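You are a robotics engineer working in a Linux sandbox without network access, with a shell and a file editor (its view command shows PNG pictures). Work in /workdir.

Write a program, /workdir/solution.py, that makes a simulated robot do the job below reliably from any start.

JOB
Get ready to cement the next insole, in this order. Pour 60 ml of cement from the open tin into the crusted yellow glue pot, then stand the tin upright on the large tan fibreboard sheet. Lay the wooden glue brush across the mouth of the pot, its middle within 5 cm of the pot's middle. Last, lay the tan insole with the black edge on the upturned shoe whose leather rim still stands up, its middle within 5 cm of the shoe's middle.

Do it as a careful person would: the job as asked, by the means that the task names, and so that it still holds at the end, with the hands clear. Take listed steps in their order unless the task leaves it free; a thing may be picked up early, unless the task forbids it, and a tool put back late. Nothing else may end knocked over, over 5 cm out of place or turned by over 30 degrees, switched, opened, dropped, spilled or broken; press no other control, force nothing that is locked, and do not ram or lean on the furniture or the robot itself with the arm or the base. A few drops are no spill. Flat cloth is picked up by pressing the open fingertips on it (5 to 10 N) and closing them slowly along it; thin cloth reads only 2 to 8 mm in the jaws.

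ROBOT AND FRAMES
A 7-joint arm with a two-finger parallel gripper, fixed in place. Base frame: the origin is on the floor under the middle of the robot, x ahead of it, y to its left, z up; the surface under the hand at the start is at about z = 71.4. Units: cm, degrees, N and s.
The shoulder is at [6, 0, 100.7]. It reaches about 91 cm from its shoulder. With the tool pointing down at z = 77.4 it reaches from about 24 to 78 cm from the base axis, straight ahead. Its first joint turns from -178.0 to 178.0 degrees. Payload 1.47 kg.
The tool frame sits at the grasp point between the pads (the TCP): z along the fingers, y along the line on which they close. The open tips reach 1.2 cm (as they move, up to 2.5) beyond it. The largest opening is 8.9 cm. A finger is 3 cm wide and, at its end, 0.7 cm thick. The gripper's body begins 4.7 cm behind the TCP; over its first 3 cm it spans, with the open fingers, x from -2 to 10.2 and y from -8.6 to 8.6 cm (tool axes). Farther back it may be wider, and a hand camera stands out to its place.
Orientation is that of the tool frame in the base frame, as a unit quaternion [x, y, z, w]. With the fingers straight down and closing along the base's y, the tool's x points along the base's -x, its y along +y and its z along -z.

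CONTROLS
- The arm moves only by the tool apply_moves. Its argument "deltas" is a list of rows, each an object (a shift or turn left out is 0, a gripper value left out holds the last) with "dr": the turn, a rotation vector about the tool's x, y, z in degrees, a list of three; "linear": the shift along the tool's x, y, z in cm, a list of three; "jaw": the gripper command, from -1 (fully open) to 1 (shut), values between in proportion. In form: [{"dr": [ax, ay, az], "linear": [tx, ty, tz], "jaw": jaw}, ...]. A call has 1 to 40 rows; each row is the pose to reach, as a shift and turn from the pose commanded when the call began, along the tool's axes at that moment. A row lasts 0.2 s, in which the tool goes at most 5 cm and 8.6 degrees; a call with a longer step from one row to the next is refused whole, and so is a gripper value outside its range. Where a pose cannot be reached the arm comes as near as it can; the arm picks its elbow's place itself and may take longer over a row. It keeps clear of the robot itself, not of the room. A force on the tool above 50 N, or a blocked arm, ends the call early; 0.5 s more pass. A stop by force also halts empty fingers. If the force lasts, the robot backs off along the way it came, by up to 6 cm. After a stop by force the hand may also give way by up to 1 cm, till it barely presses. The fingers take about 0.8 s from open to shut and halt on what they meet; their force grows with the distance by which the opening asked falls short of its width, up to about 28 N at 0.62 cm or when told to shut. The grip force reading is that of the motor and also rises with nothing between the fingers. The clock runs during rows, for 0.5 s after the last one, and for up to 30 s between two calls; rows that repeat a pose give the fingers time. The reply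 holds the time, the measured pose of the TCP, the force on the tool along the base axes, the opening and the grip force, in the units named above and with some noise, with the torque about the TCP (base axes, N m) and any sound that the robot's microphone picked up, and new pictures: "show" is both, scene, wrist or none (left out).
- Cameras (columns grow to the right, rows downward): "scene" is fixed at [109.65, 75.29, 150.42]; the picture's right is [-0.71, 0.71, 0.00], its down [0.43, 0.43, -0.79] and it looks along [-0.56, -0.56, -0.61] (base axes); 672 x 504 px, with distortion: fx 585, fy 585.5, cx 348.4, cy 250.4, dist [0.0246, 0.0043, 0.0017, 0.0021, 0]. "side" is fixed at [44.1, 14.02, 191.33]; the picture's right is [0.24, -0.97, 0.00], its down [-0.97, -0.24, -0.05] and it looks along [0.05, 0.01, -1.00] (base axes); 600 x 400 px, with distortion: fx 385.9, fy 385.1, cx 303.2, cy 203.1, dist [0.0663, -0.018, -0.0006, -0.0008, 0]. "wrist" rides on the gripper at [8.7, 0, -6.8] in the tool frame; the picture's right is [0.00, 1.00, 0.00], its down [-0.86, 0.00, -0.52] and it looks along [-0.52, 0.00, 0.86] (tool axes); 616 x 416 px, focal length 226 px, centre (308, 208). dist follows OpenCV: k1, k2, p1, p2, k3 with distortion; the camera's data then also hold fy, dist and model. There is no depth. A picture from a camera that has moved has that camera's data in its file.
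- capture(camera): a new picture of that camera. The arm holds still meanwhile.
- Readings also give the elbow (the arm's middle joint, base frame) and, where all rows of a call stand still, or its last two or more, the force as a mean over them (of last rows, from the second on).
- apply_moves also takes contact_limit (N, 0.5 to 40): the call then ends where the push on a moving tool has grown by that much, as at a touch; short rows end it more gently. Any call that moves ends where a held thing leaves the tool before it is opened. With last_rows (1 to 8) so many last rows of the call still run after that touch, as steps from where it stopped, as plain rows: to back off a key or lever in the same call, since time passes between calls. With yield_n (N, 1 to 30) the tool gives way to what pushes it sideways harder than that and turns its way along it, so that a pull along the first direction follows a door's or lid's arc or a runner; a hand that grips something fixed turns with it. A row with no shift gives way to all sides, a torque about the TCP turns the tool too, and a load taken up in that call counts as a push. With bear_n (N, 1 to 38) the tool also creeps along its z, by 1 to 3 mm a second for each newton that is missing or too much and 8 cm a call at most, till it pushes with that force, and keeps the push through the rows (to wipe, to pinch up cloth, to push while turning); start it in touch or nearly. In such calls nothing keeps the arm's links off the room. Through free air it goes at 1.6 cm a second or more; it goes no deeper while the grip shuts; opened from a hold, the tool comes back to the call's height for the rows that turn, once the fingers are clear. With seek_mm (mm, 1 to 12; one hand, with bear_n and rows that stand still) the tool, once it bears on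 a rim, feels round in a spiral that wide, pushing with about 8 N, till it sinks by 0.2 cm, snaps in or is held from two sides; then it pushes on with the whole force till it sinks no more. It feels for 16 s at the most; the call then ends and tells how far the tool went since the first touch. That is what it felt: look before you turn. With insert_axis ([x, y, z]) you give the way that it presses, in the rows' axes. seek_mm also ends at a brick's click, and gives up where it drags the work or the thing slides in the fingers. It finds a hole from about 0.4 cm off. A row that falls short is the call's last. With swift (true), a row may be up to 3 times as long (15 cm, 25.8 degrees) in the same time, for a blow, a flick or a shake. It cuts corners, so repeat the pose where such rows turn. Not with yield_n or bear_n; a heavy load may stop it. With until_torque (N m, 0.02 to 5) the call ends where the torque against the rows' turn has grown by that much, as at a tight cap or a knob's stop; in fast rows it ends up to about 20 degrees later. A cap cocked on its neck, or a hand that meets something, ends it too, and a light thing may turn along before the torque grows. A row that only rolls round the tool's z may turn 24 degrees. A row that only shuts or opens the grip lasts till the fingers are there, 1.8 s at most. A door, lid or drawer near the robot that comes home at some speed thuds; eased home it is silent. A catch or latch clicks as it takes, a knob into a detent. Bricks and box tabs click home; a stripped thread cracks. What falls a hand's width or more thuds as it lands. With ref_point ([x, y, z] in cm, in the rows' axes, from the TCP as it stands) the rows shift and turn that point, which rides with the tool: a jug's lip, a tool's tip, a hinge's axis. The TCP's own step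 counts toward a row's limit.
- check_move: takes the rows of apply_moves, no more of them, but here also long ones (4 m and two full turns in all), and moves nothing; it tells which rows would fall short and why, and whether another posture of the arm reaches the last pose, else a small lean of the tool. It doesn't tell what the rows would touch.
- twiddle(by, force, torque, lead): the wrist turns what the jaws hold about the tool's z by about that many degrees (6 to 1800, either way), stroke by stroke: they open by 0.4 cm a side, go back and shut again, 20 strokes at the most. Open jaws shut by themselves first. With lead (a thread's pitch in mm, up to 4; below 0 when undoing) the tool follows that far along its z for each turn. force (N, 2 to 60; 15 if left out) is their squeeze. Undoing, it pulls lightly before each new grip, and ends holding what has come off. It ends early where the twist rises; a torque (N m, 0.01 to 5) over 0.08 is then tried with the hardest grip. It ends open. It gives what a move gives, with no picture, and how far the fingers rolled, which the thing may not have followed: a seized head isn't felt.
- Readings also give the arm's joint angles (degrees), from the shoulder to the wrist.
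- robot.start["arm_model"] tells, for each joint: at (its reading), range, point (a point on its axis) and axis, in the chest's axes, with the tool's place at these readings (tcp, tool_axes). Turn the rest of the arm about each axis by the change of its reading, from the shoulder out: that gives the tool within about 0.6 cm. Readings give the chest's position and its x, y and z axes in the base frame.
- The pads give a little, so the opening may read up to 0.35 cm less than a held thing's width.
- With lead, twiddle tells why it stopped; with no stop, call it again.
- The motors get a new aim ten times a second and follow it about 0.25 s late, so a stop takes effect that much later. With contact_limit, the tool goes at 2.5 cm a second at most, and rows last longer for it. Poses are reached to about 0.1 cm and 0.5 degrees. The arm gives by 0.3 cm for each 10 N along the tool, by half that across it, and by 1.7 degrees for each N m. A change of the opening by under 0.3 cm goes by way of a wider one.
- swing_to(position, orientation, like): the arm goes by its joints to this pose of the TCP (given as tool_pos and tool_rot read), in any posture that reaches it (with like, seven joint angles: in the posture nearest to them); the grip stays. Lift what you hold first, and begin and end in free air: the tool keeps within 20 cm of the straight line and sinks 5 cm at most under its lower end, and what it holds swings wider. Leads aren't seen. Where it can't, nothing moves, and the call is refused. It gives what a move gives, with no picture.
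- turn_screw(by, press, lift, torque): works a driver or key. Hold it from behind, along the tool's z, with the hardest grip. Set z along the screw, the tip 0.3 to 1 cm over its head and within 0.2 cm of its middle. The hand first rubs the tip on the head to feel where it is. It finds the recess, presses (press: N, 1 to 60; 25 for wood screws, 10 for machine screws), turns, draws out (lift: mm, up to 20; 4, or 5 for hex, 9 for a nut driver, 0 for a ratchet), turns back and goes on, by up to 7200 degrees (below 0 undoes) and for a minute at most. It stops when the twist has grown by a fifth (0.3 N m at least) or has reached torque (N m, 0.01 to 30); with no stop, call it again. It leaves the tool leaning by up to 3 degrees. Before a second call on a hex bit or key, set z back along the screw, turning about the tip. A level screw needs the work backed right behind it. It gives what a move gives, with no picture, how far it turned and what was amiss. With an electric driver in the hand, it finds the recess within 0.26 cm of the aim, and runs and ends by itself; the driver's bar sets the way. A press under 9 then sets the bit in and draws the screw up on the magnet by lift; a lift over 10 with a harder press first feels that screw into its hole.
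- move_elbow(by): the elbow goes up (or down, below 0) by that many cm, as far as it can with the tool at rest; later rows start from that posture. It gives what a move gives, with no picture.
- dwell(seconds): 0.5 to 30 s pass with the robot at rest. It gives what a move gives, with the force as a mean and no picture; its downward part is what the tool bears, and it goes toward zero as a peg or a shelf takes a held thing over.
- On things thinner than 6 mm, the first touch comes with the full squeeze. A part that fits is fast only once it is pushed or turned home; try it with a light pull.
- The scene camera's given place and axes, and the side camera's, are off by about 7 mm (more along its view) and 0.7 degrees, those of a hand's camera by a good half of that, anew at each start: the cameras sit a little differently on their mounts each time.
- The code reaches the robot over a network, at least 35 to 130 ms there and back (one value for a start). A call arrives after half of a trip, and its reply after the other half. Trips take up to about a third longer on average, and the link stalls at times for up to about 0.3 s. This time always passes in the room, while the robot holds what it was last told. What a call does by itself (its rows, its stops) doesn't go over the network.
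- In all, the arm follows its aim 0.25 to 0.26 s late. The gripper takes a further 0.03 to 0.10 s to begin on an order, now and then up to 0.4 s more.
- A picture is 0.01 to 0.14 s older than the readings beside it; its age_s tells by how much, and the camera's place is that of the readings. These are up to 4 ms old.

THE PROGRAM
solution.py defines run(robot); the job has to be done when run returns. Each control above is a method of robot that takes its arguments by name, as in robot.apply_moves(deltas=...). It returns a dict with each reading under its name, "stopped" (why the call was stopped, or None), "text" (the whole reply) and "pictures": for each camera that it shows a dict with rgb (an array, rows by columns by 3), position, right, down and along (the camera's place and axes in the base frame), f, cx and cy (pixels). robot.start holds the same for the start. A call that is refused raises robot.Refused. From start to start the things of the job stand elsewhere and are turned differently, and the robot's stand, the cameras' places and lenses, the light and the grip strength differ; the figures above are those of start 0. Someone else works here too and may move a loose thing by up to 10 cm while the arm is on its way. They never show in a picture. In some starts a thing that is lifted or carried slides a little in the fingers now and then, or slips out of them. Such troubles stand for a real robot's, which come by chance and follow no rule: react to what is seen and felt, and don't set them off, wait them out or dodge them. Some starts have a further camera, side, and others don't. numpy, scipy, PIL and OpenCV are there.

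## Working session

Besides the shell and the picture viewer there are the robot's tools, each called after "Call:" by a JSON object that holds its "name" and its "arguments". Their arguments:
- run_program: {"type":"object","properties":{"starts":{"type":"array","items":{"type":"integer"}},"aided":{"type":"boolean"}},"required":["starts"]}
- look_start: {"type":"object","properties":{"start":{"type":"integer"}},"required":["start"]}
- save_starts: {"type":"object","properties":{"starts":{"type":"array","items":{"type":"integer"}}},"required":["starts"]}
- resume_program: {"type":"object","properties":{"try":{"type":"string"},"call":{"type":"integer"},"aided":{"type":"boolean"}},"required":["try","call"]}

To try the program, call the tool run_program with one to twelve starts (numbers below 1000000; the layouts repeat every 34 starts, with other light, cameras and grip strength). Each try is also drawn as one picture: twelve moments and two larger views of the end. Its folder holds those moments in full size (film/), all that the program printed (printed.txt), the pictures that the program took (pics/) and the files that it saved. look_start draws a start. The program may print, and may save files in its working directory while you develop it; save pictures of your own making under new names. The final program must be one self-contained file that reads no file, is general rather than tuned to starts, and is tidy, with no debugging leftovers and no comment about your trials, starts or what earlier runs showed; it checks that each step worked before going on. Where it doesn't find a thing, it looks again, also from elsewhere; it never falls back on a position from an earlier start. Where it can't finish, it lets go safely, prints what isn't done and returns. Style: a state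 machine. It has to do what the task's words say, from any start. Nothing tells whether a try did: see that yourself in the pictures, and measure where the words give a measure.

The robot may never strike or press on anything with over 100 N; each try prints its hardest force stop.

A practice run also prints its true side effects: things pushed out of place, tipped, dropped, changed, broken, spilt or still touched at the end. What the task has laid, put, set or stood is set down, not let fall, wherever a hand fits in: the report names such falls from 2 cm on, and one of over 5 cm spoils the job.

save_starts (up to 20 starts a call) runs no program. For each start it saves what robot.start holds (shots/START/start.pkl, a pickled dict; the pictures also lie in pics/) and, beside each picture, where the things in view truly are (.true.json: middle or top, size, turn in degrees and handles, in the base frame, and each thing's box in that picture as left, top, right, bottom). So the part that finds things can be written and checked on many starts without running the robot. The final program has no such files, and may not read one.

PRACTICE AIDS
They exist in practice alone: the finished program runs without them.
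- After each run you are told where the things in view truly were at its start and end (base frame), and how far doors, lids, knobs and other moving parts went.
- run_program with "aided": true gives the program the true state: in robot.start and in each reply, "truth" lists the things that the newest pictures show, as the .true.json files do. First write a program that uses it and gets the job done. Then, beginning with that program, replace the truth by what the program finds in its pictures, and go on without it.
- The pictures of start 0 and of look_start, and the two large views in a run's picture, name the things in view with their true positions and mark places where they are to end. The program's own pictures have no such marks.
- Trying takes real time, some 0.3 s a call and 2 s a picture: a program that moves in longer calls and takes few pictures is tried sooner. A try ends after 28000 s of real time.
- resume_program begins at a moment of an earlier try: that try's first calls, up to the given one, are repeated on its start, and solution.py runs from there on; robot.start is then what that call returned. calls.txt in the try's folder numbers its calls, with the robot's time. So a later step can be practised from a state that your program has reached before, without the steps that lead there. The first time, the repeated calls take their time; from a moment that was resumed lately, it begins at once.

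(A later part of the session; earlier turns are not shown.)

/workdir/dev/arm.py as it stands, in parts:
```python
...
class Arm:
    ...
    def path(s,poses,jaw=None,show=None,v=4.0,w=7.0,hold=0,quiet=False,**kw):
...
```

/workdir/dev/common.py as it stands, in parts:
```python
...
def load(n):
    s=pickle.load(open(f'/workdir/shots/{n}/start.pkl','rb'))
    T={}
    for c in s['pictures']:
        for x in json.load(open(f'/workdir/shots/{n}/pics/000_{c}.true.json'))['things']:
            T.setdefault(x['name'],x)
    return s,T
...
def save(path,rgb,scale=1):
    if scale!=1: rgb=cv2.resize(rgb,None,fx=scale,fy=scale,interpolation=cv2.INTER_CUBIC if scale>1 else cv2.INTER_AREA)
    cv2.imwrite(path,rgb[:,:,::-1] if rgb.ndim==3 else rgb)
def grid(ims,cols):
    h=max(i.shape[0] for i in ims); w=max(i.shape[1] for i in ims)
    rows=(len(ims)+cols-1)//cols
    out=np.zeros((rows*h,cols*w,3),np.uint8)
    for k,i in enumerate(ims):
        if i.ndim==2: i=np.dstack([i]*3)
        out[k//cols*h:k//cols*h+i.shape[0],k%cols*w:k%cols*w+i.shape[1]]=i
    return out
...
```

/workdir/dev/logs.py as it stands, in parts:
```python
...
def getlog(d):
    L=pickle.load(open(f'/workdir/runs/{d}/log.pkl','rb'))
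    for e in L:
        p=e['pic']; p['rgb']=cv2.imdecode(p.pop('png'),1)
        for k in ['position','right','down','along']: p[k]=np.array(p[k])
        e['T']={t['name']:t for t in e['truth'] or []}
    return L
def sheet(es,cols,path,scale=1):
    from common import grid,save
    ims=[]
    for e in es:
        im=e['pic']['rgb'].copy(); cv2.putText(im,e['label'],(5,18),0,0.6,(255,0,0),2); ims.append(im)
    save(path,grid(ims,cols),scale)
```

```bash
cd /workdir && cat > /tmp/a.py <<'E'
import sys; sys.path.insert(0,'dev')
from common import *
from scipy.spatial.transform import Rotation as R
for n in range(38):
    s,T=load(n)
    M=R.from_quat(s['tool_rot']).as_matrix()
    sh=np.array(s['chest position'])+np.array(s['arm_model']['point'][0])@np.array(s['chest axes'])
    p=np.array(s['tool_pos']); b=np.degrees(np.arctan2(p[1]-sh[1],p[0]-sh[0]))
    pot=np.array(T['yellow glue pot']['centre']) if 'yellow glue pot' in T else np.zeros(3)
    print(n,np.round(s['joint angles']).astype(int).tolist(),'b %d r %d z %d'%(b,np.hypot(*(p-sh)[:2]),p[2]),'cam az %d'%np.degrees(np.arctan2(M[1,0],M[0,0])),'potb %d r %d'%(np.degrees(np.arctan2(pot[1]-sh[1],pot[0]-sh[0])),np.hypot(*(pot-sh)[:2])),list(s['pictures']), np.round(sh,1))
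print(s['arm_model'])
E
python3 /tmp/a.py; for s in 1 2 6; do cat runs/014_start$s/log.txt | cut -c1-170; done | head -80
```

```text
0 [69, -33, -30, 119, -16, 90, -137] b 26 r 33 z 110 cam az 180 potb 42 r 56 ['scene', 'wrist', 'side'] [  6.   -0.  100.7]
1 [75, -58, -43, 126, -36, 101, -139] b 0 r 30 z 107 cam az 180 potb 46 r 59 ['scene', 'wrist', 'side'] [  6.   -0.  100.7]
2 [75, -48, -44, 124, -31, 94, -140] b 6 r 33 z 107 cam az 180 potb 42 r 56 ['scene', 'wrist', 'side'] [  6.   -0.  100.7]
3 [46, 2, 0, 102, 0, 76, -134] b 46 r 49 z 104 cam az 180 potb 46 r 67 ['scene', 'wrist', 'side'] [  6.   -0.  100.7]
4 [-40, -18, 15, 117, 5, 81, 153] b -22 r 38 z 107 cam az 180 potb 39 r 60 ['scene', 'wrist', 'side'] [  6.   -0.  100.7]
5 [56, 1, 1, 99, 0, 80, -123] b 57 r 48 z 106 cam az 180 potb 42 r 63 ['scene', 'wrist', 'side'] [  6.    0.  100.7]
6 [64, -15, -1, 119, 0, 76, -116] b 63 r 40 z 104 cam az 180 potb 46 r 67 ['scene', 'wrist', 'side'] [  6.    0.  100.7]
7 [65, -16, -31, 118, -8, 76, -143] b 29 r 40 z 104 cam az 180 potb 42 r 63 ['scene', 'wrist', 'side'] [  6.   -0.  100.7]
8 [46, 2, 0, 103, 0, 75, -134] b 45 r 49 z 103 cam az 180 potb 42 r 63 ['scene', 'wrist', 'side'] [  6.   -0.  100.7]
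9 [95, -7, 2, 102, 0, 85, -84] b 96 r 43 z 110 cam az -179 potb 82 r 54 ['scene', 'wrist', 'side'] [  6.   -0.  100.7]
10 [74, -48, -54, 118, -37, 94, -151] b -6 r 37 z 106 cam az 180 potb 49 r 63 ['scene', 'wrist', 'side'] [  6.   -0.  100.7]
11 [76, -51, -57, 124, -41, 90, -148] b -5 r 37 z 102 cam az -179 potb 49 r 63 ['scene', 'wrist', 'side'] [  6.   -0.  100.7]
12 [93, -26, -56, 102, -21, 92, -141] b 20 r 41 z 112 cam az 180 potb -8 r 65 ['scene', 'wrist', 'side'] [  6.    0.  100.7]
13 [90, -20, 0, 123, 0, 77, -90] b 90 r 37 z 105 cam az -179 potb 82 r 54 ['scene', 'wrist', 'side'] [  6.    0.  100.7]
14 [73, -59, -42, 124, -36, 104, -142] b -4 r 30 z 108 cam az 180 potb 49 r 63 ['scene', 'wrist', 'side'] [  6.   -0.  100.7]
15 [-94, -56, 47, 116, 39, 106, 129] b -8 r 34 z 110 cam az 180 potb 46 r 67 ['scene', 'wrist', 'side'] [  6.   -0.  100.7]
16 [85, -54, -45, 116, -36, 105, -136] b 3 r 33 z 111 cam az 179 potb 49 r 63 ['scene', 'wrist', 'side'] [  6.    0.  100.7]
17 [32, 1, 3, 105, 0, 75, -145] b 35 r 48 z 103 cam az 180 potb 42 r 63 ['scene', 'wrist', 'side'] [  6.    0.  100.7]
18 [56, -18, 0, 126, 0, 72, -124] b 55 r 38 z 101 cam az 180 potb 39 r 60 ['scene', 'wrist', 'side'] [  6.   -0.  100.7]
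19 [53, 4, 1, 90, 0, 86, -126] b 53 r 49 z 110 cam az 180 potb 46 r 66 ['scene', 'wrist', 'side'] [  6.    0.  100.7]
20 [82, -31, -50, 120, -23, 81, -139] b 19 r 38 z 104 cam az 180 potb 42 r 63 ['scene', 'wrist', 'side'] [  6.   -0.  100.7]
21 [84, -38, -69, 112, -35, 85, -156] b -4 r 43 z 103 cam az 180 potb 42 r 63 ['scene', 'wrist', 'side'] [  6.   -0.  100.7]
22 [77, -47, -43, 121, -30, 96, -139] b 8 r 33 z 109 cam az 180 potb 42 r 56 ['scene', 'wrist', 'side'] [  6.   -0.  100.7]
23 [72, -4, 2, 97, 0, 88, -106] b 74 r 45 z 111 cam az 180 potb 46 r 66 ['scene', 'wrist', 'side'] [  6.    0.  100.7]
24 [67, -16, -1, 121, 0, 75, -114] b 66 r 39 z 104 cam az 180 potb 42 r 56 ['scene', 'wrist', 'side'] [  6.    0.  100.7]
25 [38, 2, 2, 105, 0, 73, -140] b 40 r 48 z 102 cam az 180 potb 43 r 63 ['scene', 'wrist', 'side'] [  6.   -0.  100.7]
26 [45, -13, -7, 105, -2, 88, -142] b 36 r 40 z 112 cam az 180 potb 42 r 63 ['scene', 'wrist', 'side'] [  6.   -0.  100.7]
27 [91, -32, -72, 111, -31, 81, -153] b 1 r 44 z 102 cam az 180 potb 46 r 67 ['scene', 'wrist', 'side'] [  6.    0.  100.7]
28 [76, -21, 0, 123, 0, 78, -103] b 76 r 37 z 105 cam az 180 potb 46 r 67 ['scene', 'wrist', 'side'] [  6.   -0.  100.7]
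29 [68, 5, 0, 100, 0, 75, -112] b 68 r 50 z 103 cam az 180 potb 49 r 63 ['scene', 'wrist', 'side'] [  6.   -0.  100.7]
30 [77, -27, 0, 130, 0, 77, -103] b 77 r 33 z 104 cam az 180 potb 46 r 59 ['scene', 'wrist', 'side'] [  6.   -0.  100.7]
31 [73, -16, -1, 124, 0, 72, -108] b 72 r 39 z 102 cam az 180 potb 42 r 63 ['scene', 'wrist', 'side'] [  6.    0.  100.7]
32 [26, 1, 5, 94, 0, 85, -149] b 30 r 48 z 110 cam az 180 potb 46 r 59 ['scene', 'wrist', 'side'] [  6.   -0.  100.7]
33 [68, -3, 0, 105, 0, 78, -111] b 68 r 46 z 105 cam az 180 potb 82 r 54 ['scene', 'wrist', 'side'] [  6.   -0.  100.7]
34 [-38, -20, 17, 126, 6, 73, 156] b -18 r 37 z 102 cam az 180 potb 42 r 56 ['scene', 'wrist', 'side'] [  6.   -0.  100.7]
35 [90, -48, -53, 107, -38, 104, -142] b 0 r 38 z 112 cam az 179 potb 46 r 59 ['scene', 'wrist', 'side'] [  6.   -0.  100.7]
36 [78, -51, -44, 120, -33, 99, -139] b 4 r 32 z 109 cam az 180 potb 42 r 56 ['scene', 'wrist', 'side'] [  6.    0.  100.7]
37 [68, -34, -31, 119, -17, 91, -139] b 23 r 33 z 110 cam az 180 potb 46 r 67 ['scene', 'wrist', 'side'] [  6.   -0.  100.7]
{'at': [68.18, -33.46, -31.29, 118.66, -16.65, 90.76, -138.92], 'range': [[-175.0, 175.0], [-116.0, 118.0], [-175.0, 175.0], [-3.0, 181.0], [-175.0, 175.0], [-95.0, 178.0], [-175.0, 175.0]], 'point': [[6.0, 0.0, 0.0], [6.0, 0.0, 0.0], [0.0, -15.0, 24.44], [3.92, -12.54, 26.92], [31.12, 8.22, 34.8], [31.12, 8.22, 34.8], [36.85, 13.22, 25.1]], 'axis': [[0.0, 0.0, 1.0], [-0.9283, 0.3717, 0.0], [-0.2049, -0.5118, 0.8343], [-0.6323, 0.7199, 0.2863], [0.7539, 0.6569, 0.0134], [-0.6569, 0.754, -0.0002], [0.0001, -0.0001, -1.0]], 'slides': [False, False, False, False, False, False, False], 'tcp': [36.85, 13.21, 10.12], 'tool_axes': [[-1.0, 0.0002, -0.0001], [0.0002, 1.0, -0.0001], [0.0001, -0.0001, -1.0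]]}
    0 start        [75, -58, -43, 126, -36, 101, -139] 8.91 0.1 
mid 16.023042775747296 46.23001140294864
    7 survey       [67, -46, -1, 160, -1, 21, 1] 8.91 0.0 
   10 survey       [61, -44, -17, 148, -20, 46, -35] 8.91 0.1 
   13 survey       [39, -41, -3, 157, -6, 19, 24] 8.91 0.1 
   16 survey       [18, -42, -10, 160, -21, 12, 15] 8.91 0.0 
   20 survey       [4, -44, -2, 147, -2, 52, 57] 8.91 0.1 
   22 survey       [2, -43, -18, 150, -24, 38, 18] 8.91 0.1 
   27 tin far      [37, -9, -54, 121, -8, 65, -84] 8.91 0.1 
   30 tin near     [36, 4, -56, 130, 5, 48, -94] 2.59 0.0 
touch False
   36 tin held     [37, 9, -57, 132, 10, 44, -98] 0.8 27.8 in hand [0.02, -2.72, 6.2] tilt 1 yaw 131
   39 tin up       [38, -7, -55, 122, -7, 62, -85] 0.8 27.7 in hand [0.03, -2.66, 6.13] tilt 1 yaw 131
weight 2.49
   49 pot view     [65, -3, -17, 122, -1, 61, -88] 0.8 28.0 in hand [0.01, -2.72, 6.17] tilt 2 yaw 131
   52 station      [67, 14, -11, 102, 3, 65, -92] 0.8 28.4 in hand [-0.02, -2.71, 6.2] tilt 2 yaw 131
az 25.999999999999993 12.230011402948662 [np.float64(2.6), np.float64(2.4)]
   58 tilted       [32, -2, 25, 154, 0, -37, -89] 0.74 28.2 
   62 beside       [14, 30, 20, 128, -50, -42, -77] 0.74 27.5 in hand [-0.0, -2.66, 6.15] tilt 64 yaw 156
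   66 over         [11, 37, 20, 123, -54, -41, -79] 0.74 28.1 in hand [0.05, -2.64, 6.08] tilt 63 yaw 155
w0 2.6
   86 tip 81.5     [12, 51, 19, 122, -48, -65, -93] 0.74 27.9 in hand [0.05, -2.66, 6.14] tilt 80 yaw 170
ml 45
  111 poured       [12, 37, 20, 123, -53, -42, -79] 0.74 27.5 in hand [0.01, -2.66, 6.17] tilt 64 yaw 155
  122 upright      [82, 22, -30, 95, 12, 66, -98] 0.74 27.8 in hand [-0.03, -2.67, 6.2] tilt 1 yaw 134
  131 spun         [111, 26, -64, 101, 25, 69, 73] 0.74 28.0 in hand [0.02, -2.69, 6.22] tilt 2 yaw 134
lean 1
  136 over sheet   [71, 53, -32, 58, 26, 75, 79] 0.74 27.0 in hand [-0.0, -2.61, 6.12] tilt 2 yaw 134
STOP stopped in row 7: the force on the tool changed by as much as was asked; the commanded pose now lies on the row's line, as far along as the tool got
touch True [-0.04 -0.04 -0.09]
  140 down         [65, 65, -29, 41, 27, 77, 82] 0.74 28.3 
  145 released     [62, 66, -28, 30, 26, 86, 84] 3.17 0.0 in hand [-0.02, -2.49, 11.17] tilt 0 yaw 134
  147 tin stood    [74, 43, -32, 65, 22, 78, 80] 8.84 0.0 
{'name': 'cement tin', 'centre': [49.2, 60.2, 77.7], 'size': [9.0, 9.0, 11.0], 'yaw': 99.0, 'tilt': 0, 'foot_top_z': [72.2, 83.2]}
  160 brush far    [50, -19, -34, 145, -13, 51, -65] 8.84 0.2 
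  163 brush near   [53, 2, -38, 151, 2, 28, -76] 3.64 0.0 
STOP stopped in row 5: the force on the tool changed by as much as was asked; the commanded pose now lies on the row's line, as far along as the tool got
touch True [0.01 0.08 0.13]
  172 brush held   [52, 3, -36, 152, 5, 26, -78] 2.24 27.8 in hand [-0.09, -0.07, 2.42] tilt 0 yaw -179
  175 brush up     [48, -18, -32, 145, -12, 51, -65] 2.24 28.2 in hand [-0.15, 0.03, 2.34] tilt 0 yaw -179
  179 pot view     [68, -4, -20, 122, -2, 61, -88] 2.24 28.4 in hand [-0.12, -0.03, 2.36] tilt 0 yaw -179
  182 station      [73, 14, -18, 101, 5, 66, -93] 2.24 27.9 in hand [-0.18, 0.02, 2.39] tilt 0 yaw -179
brush az 66.23001140294866 20 2.9258922131056786
  185 over pot     [71, 18, -21, 122, 3, 22, -77] 2.24 27.8 in hand [-0.11, -0.05, 2.4] tilt 20 yaw 179
STOP stopped in row 7: the force on the tool changed by as much as was asked; the commanded pose now lies on the row's line, as far along as the tool got
touch True [ 0.03 -0.06  0.6 ]
  189 down         [66, 26, -18, 118, 10, 17, -84] 2.24 28.3 
  195 released     [68, 18, -20, 121, 5, 22, -81] 3.56 0.1 in hand [-0.25, -0.13, 7.67] tilt 0 yaw 178
  201 brush laid   [65, -12, -19, 140, -8, 27, -4] 8.84 0.1 
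{'name': 'glue brush', 'centre': [47.2, 43.7, 79.0], 'size': [17.3, 2.6, 0.8], 'yaw': -55.0, 'tilt': 0, 'foot_top_z': [78.6, 79.4]}
  206 shoe         [39, 14, -38, 115, 14, 25, -40] 8.84 0.2 
  209 shoe         [34, 23, -44, 107, 40, 25, 3] 8.84 0.0 
  214 insole far   [65, -8, -45, 137, -13, 24, 10] 8.84 0.0 
  218 insole mid   [54, 21, -40, 108, 23, 58, -106] 8.84 0.1 
  221 insole near  [38, 25, -22, 113, 21, 46, -105] 6.23 0.1 
touch False [-0.01 -0.07  0.08]
  229 insole held  [36, 26, -20, 113, 22, 44, -106] 4.87 27.2 in hand [-2.85, -0.54, 1.9] tilt 7 yaw 176
  232 insole up    [37, 13, -22, 103, 12, 65, -98] 4.87 27.3 in hand [-2.91, -0.54, 1.93] tilt 7 yaw 176
{'name': 'plain tan insole', 'centre': [57.9, 15.6, 74.3], 'size': [26.2, 6.9, 0.3], 'yaw': -102.0, 'tilt': 11, 'foot_top_z': [71.8, 76.9]}
  242 shoe again   [42, 28, -57, 93, 24, 73, 68] 4.87 26.8 in hand [-2.86, -0.46, 1.95] tilt 2 yaw 176
lean 7
  246 over shoe    [10, 50, -27, 59, 23, 69, 73] 4.87 27.7 in hand [-2.9, -0.49, 1.98] tilt 6 yaw 177
touch False [0.03 0.06 0.1 ]
  252 down         [6, 62, -25, 42, 24, 72, 76] 4.87 27.7 in hand [-2.86, -0.52, 1.99] tilt 6 yaw 177
{'name': 'leather-backed tan insole', 'centre': [80.0, -2.0, 85.3], 'size': [26.2, 7.5, 0.7], 'yaw': 90.0, 'tilt': 6, 'foot_top_z': [84.6, 86.1]}
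  258 released     [5, 59, -25, 40, 23, 77, 76] 5.85 0.1 in hand [-2.91, -0.43, 7.43] tilt 7 yaw 176
{'name': 'leather-backed tan insole', 'centre': [80.0, -2.0, 84.8], 'size': [26.2, 7.5, 0.7], 'yaw': 90.0, 'tilt': 7, 'foot_top_z': [83.4, 86.2]}
  261 insole laid  [22, 11, -24, 114, 9, 26, 29] 8.84 0.1 
    0 start        [75, -48, -44, 124, -31, 94, -140] 8.88 0.1 
mid 8.669263884145252 42.71143176076681
    7 survey       [59, -45, 0, 159, 0, 21, 0] 8.88 0.0 
   10 survey       [51, -44, -15, 149, -18, 46, -37] 8.88 0.0 
   14 survey       [30, -41, -2, 157, -4, 19, 23] 8.88 0.1 
   16 survey       [10, -41, -8, 161, -17, 10, 12] 8.88 0.0 
   20 survey       [-5, -44, -1, 147, -1, 52, 56] 8.88 0.0 
   23 survey       [-8, -42, -17, 150, -21, 37, 15] 8.88 0.1 
   28 tin far      [26, -1, -51, 116, -1, 65, -89] 8.88 0.0 
   31 tin near     [22, 10, -49, 125, 9, 49, -97] 2.64 0.1 
touch False
   38 tin held     [22, 14, -49, 126, 14, 46, -100] 0.8 20.9 in hand [0.05, -2.65, 6.2] tilt 1 yaw 47
```

```bash
cd /workdir && cat > /tmp/a.py <<'E'
import sys; sys.path.insert(0,'dev')
from common import *; from logs import *
L=getlog('014_start1')
print([(i,e['label'],e['cam']) for i,e in enumerate(L)])
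W=[e for e in L if e['cam']=='wrist']
sheet(W[1:7],3,'out/s1.png')
sheet([e for e in W if e['label'].startswith('tin') or e['label'] in ('pot view','station')][:6],3,'out/s2.png')
E
python3 /tmp/a.py
```

```text
[(0, 'start', 'scene'), (1, 'start', 'wrist'), (2, 'start', 'side'), (3, 'survey', 'wrist'), (4, 'survey', 'wrist'), (5, 'survey', 'wrist'), (6, 'survey', 'wrist'), (7, 'survey', 'wrist'), (8, 'survey', 'wrist'), (9, 'tin far', 'wrist'), (10, 'tin near', 'wrist'), (11, 'tin held', 'wrist'), (12, 'tin up', 'wrist'), (13, 'pot view', 'wrist'), (14, 'station', 'wrist'), (15, 'beside', 'wrist'), (16, 'over', 'wrist'), (17, 'tip 81.5', 'wrist'), (18, 'poured', 'wrist'), (19, 'upright', 'wrist'), (20, 'spun', 'wrist'), (21, 'over sheet', 'wrist'), (22, 'released', 'wrist'), (23, 'tin stood', 'wrist'), (24, 'brush far', 'wrist'), (25, 'brush near', 'wrist'), (26, 'brush held', 'wrist'), (27, 'brush up', 'wrist'), (28, 'pot view', 'wrist'), (29, 'station', 'wrist'), (30, 'over pot', 'wrist'), (31, 'released', 'wrist'), (32, 'brush laid', 'wrist'), (33, 'shoe', 'wrist'), (34, 'shoe', 'wrist'), (35, 'insole far', 'wrist'), (36, 'insole mid', 'wrist'), (37, 'insole near', 'wrist'), (38, 'insole held', 'wrist'), (39, 'insole up', 'wrist'), (40, 'shoe again', 'wrist'), (41, 'over shoe', 'wrist'), (42, 'down', 'wrist'), (43, 'released', 'wrist'), (44, 'insole laid', 'wrist')]
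```

View /workdir/out/s1.png

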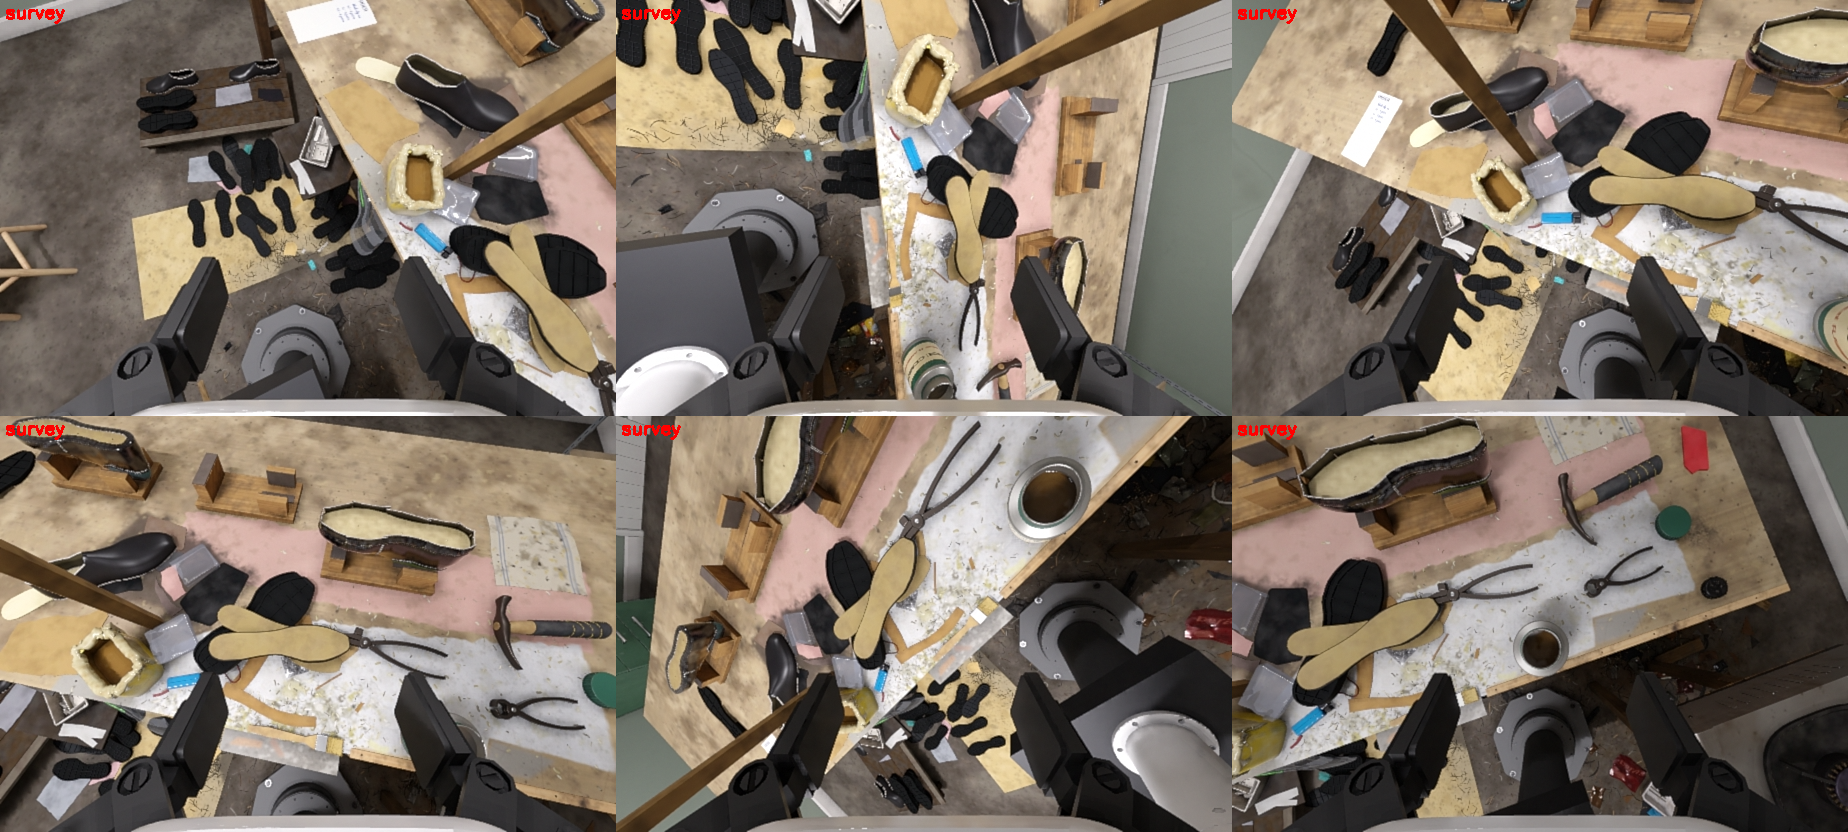

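View /workdir/out/s2.png

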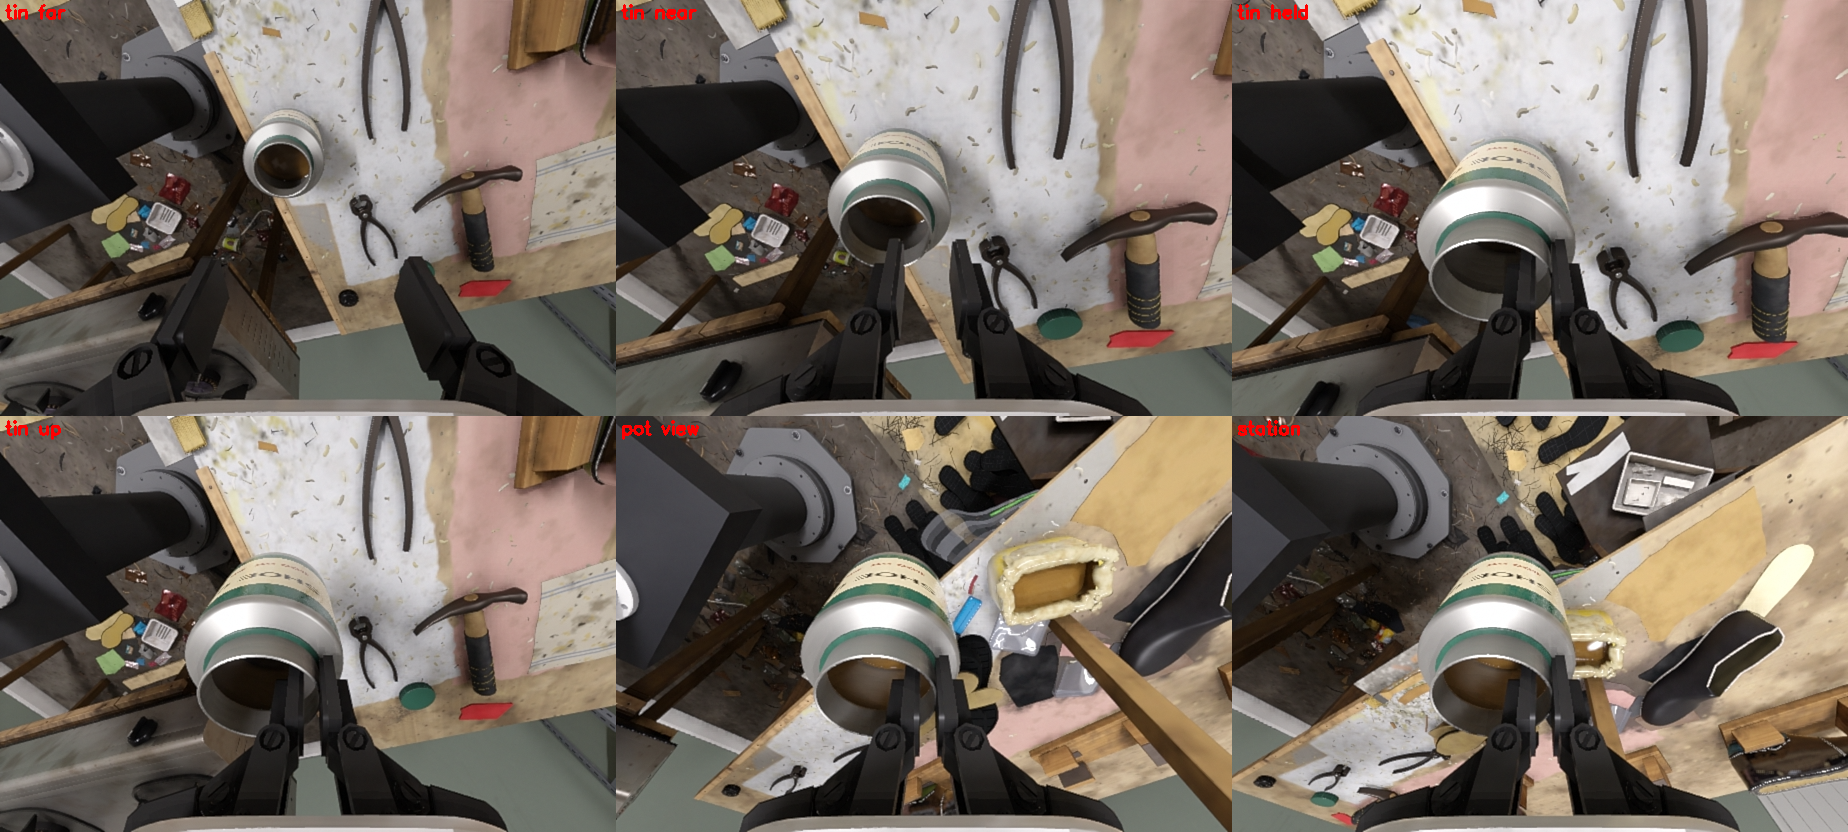

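```bash
cd /workdir && cat > /tmp/a.py <<'E'
import sys; sys.path.insert(0,'dev')
from common import *; from logs import *
L=getlog('014_start1')
sheet([L[i] for i in (15,17,20,21,22,23,24,25,27,28,30,32)],3,'out/s1.png')
sheet([L[i] for i in range(33,45)],3,'out/s2.png')
E
python3 /tmp/a.py
```

```text
(no output)
```

View /workdir/out/s1.png

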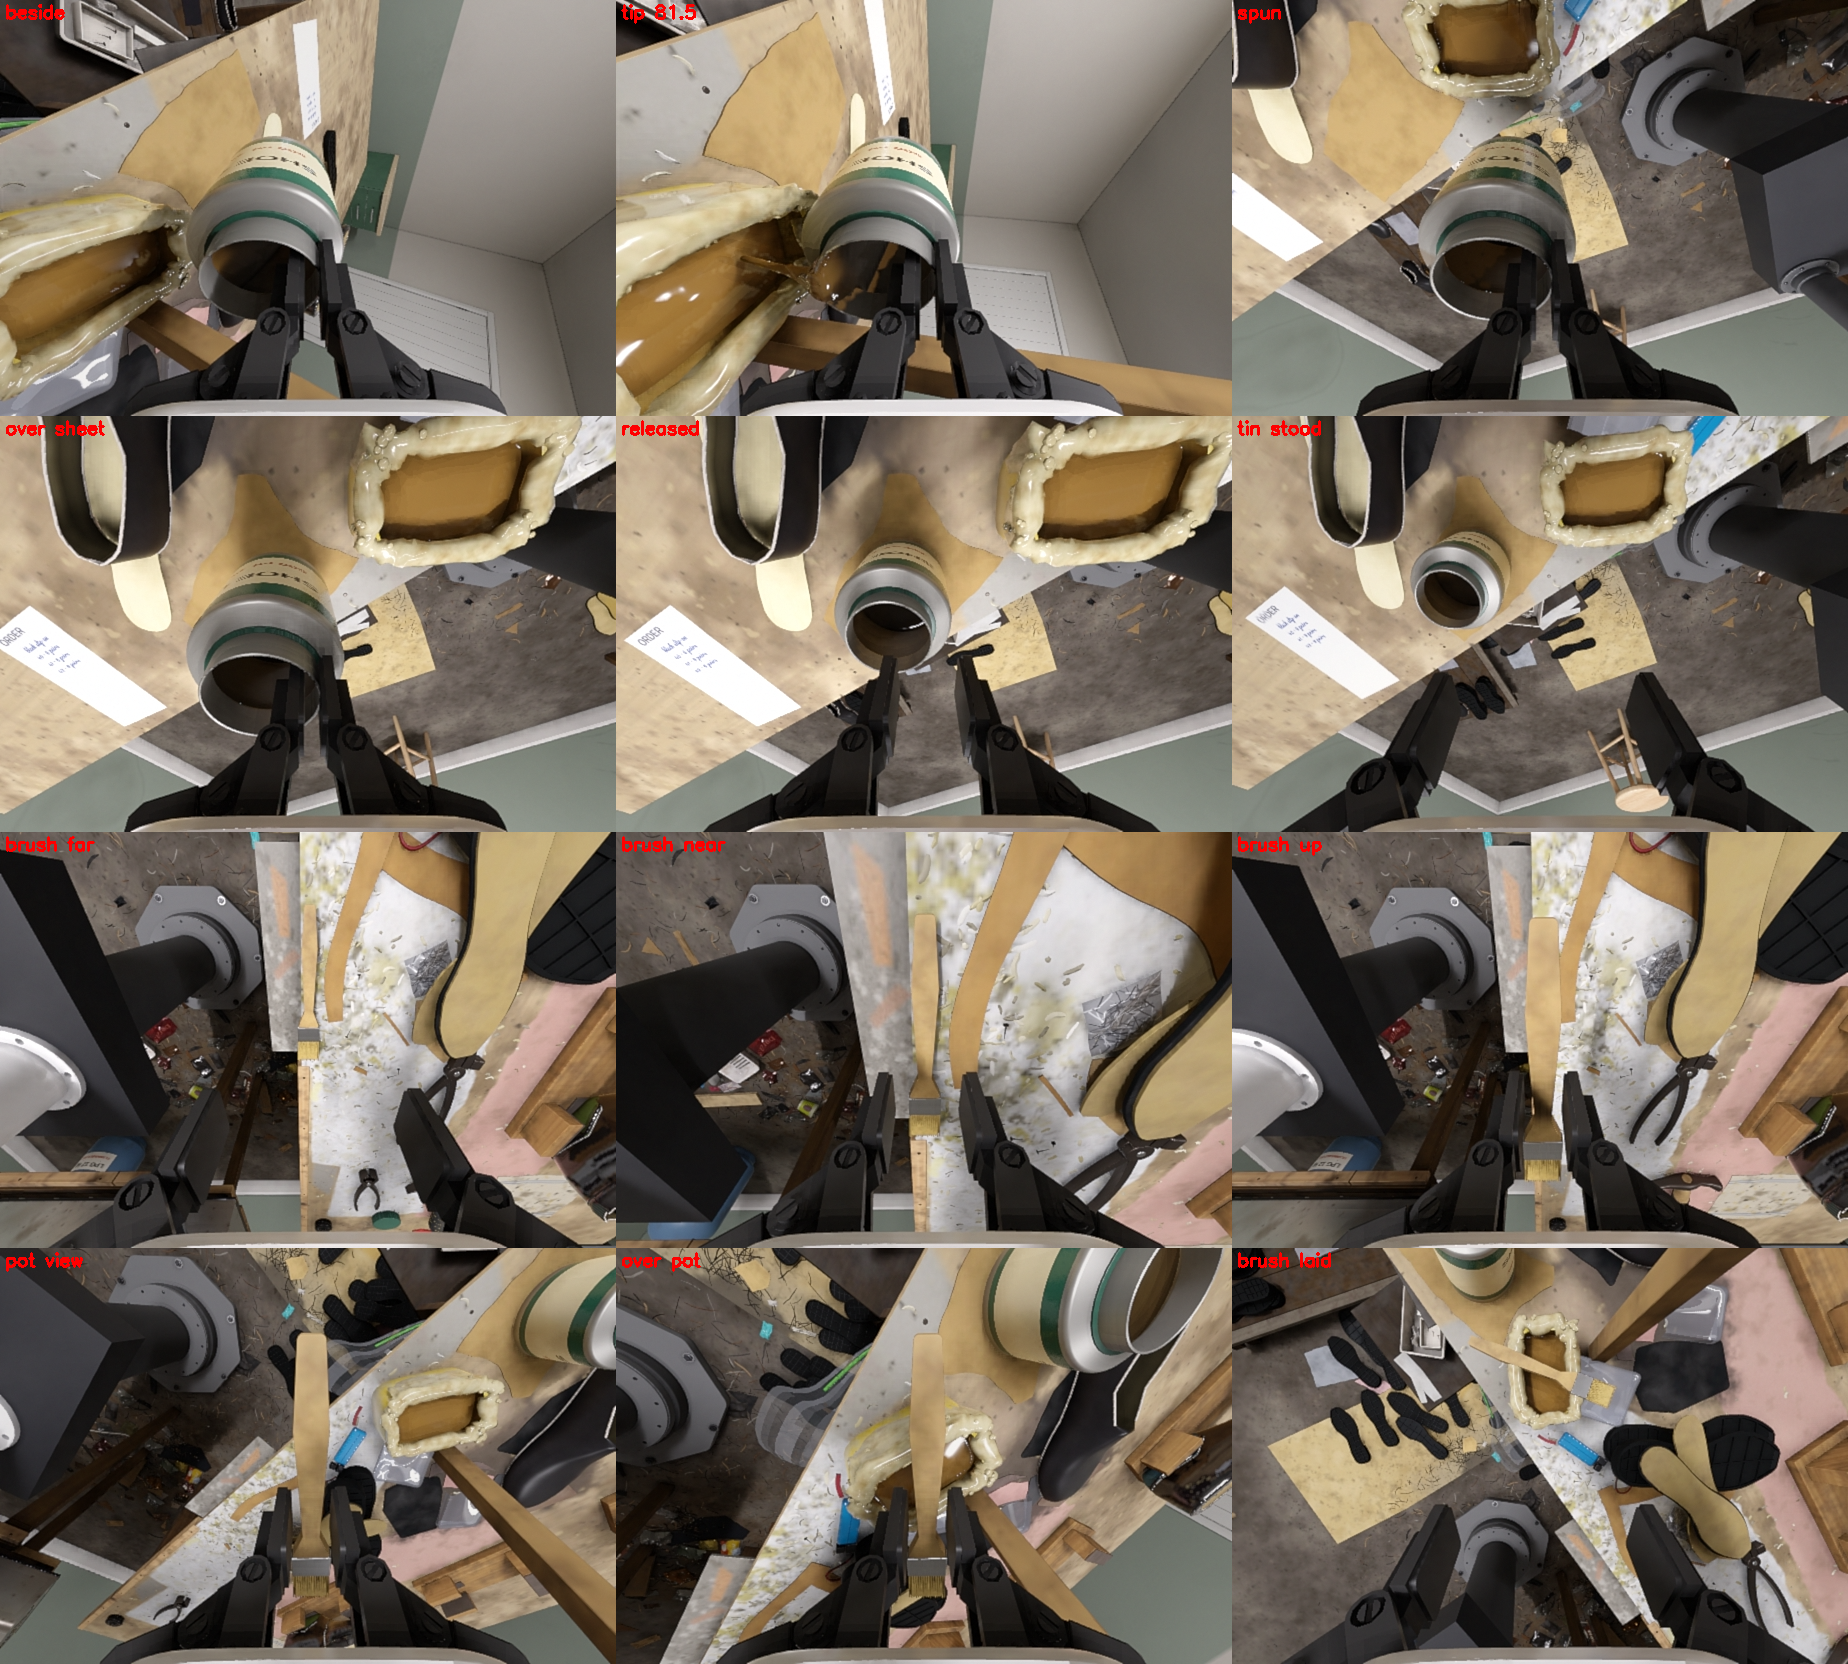

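View /workdir/out/s2.png

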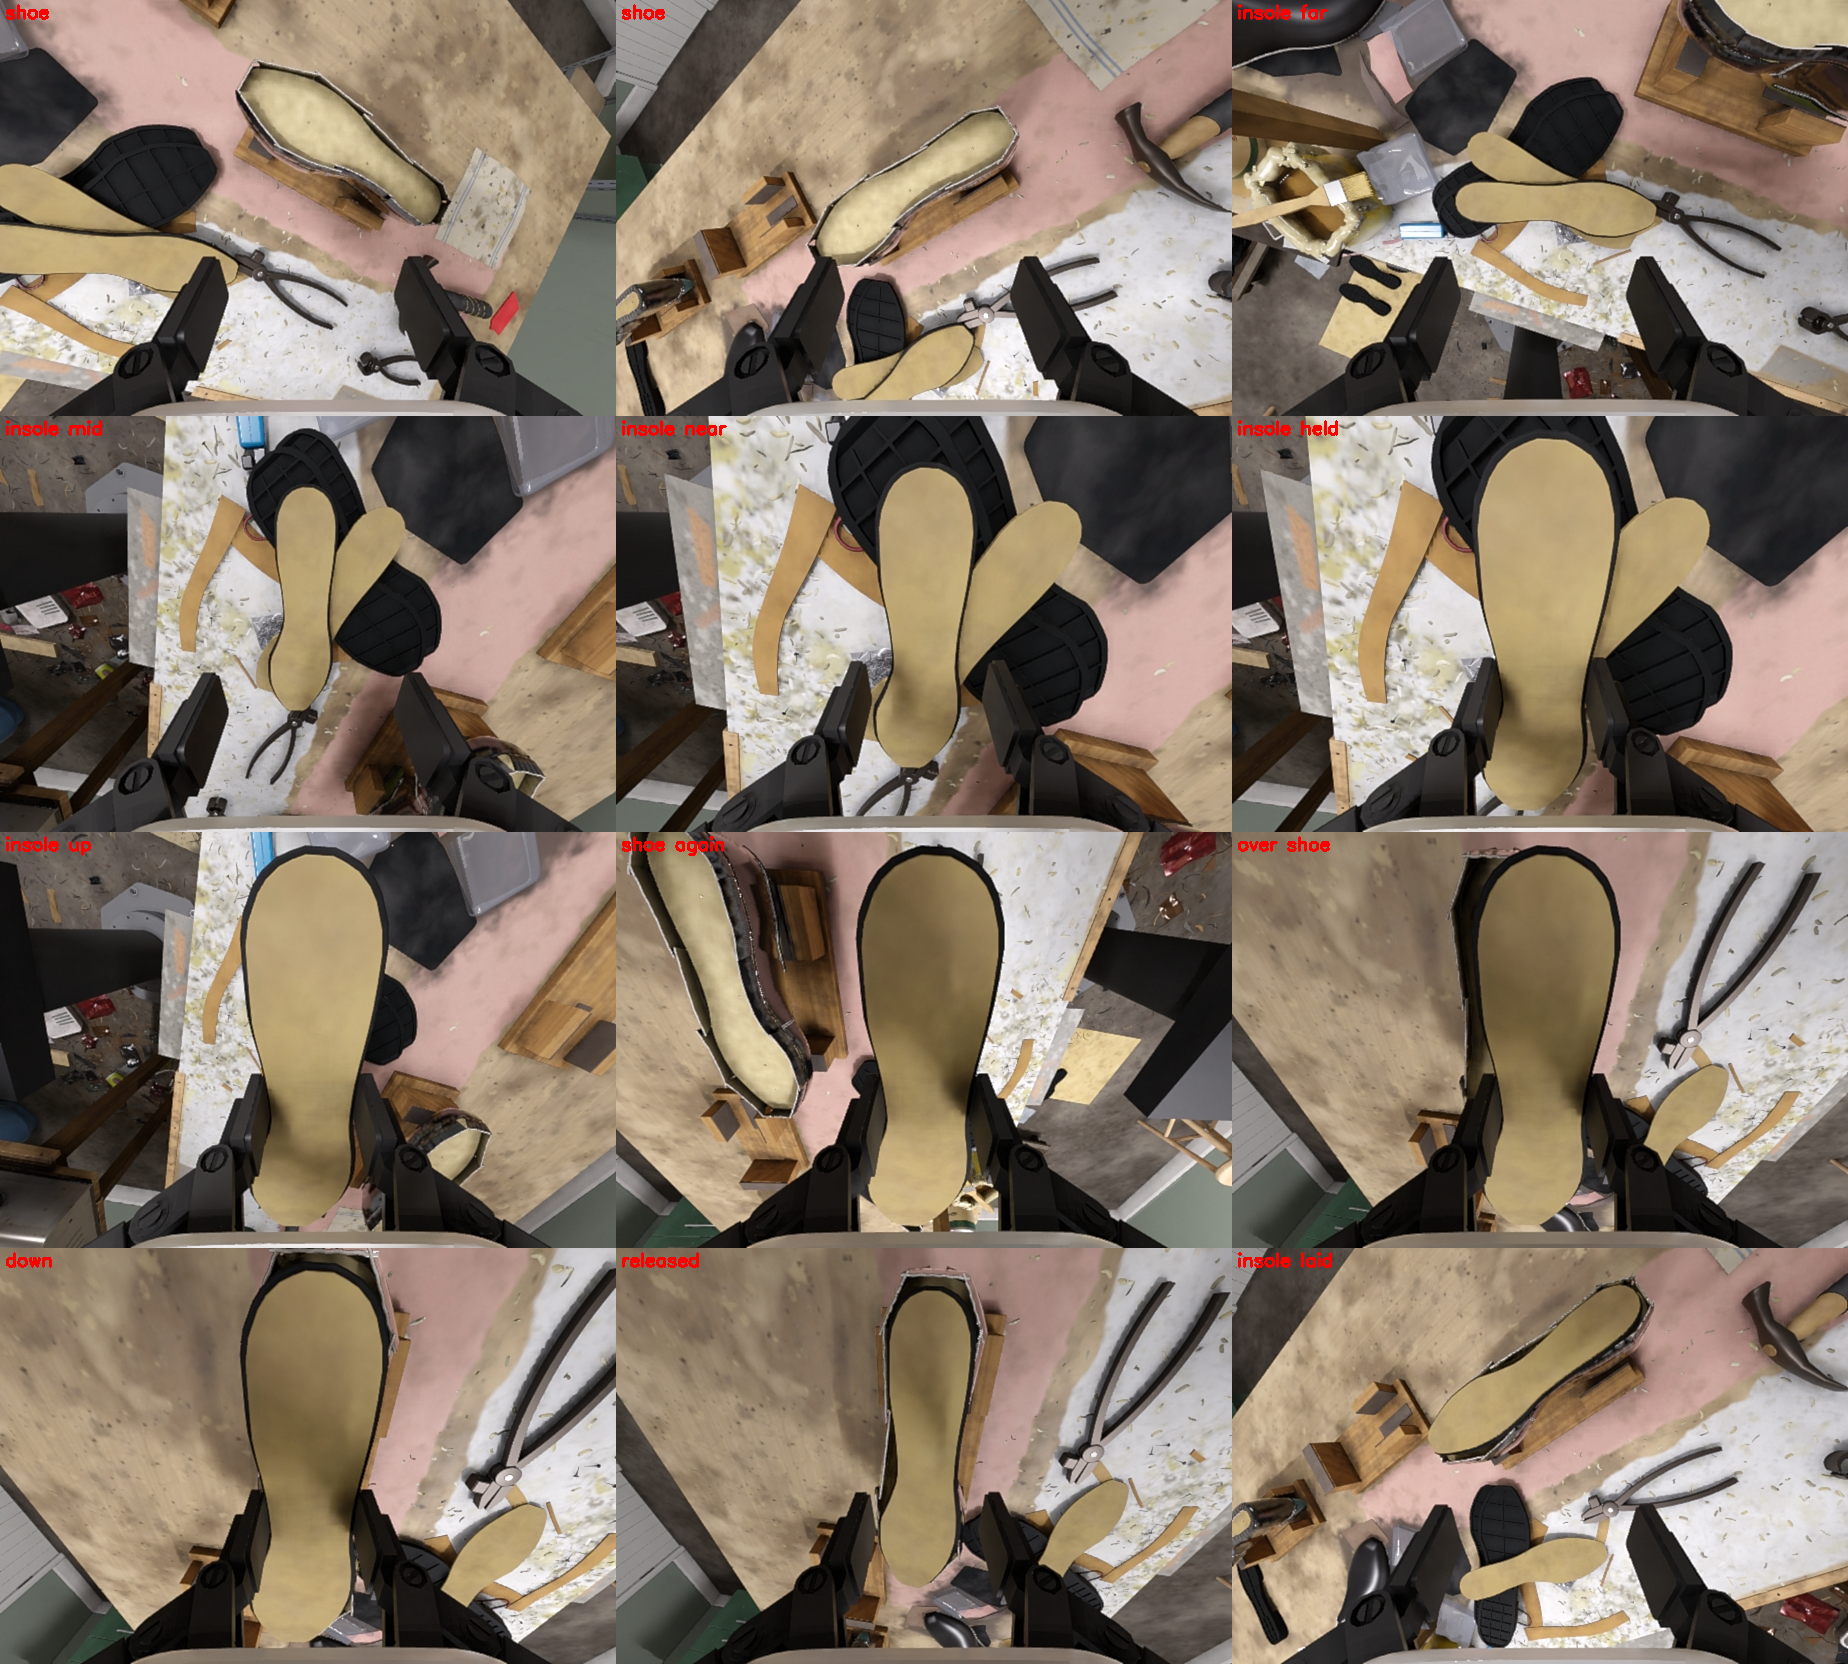

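```bash
cd /workdir && cat > /tmp/a.py <<'E'
import sys; sys.path.insert(0,'dev')
from common import *; from logs import *
ims=[]
for n in range(0,36):
    s,T=load(n); ims.append(s['pictures']['wrist']['rgb'])
save('out/s1.png',grid(ims,6),0.5)
E
python3 /tmp/a.py
```

```text
(no output)
```

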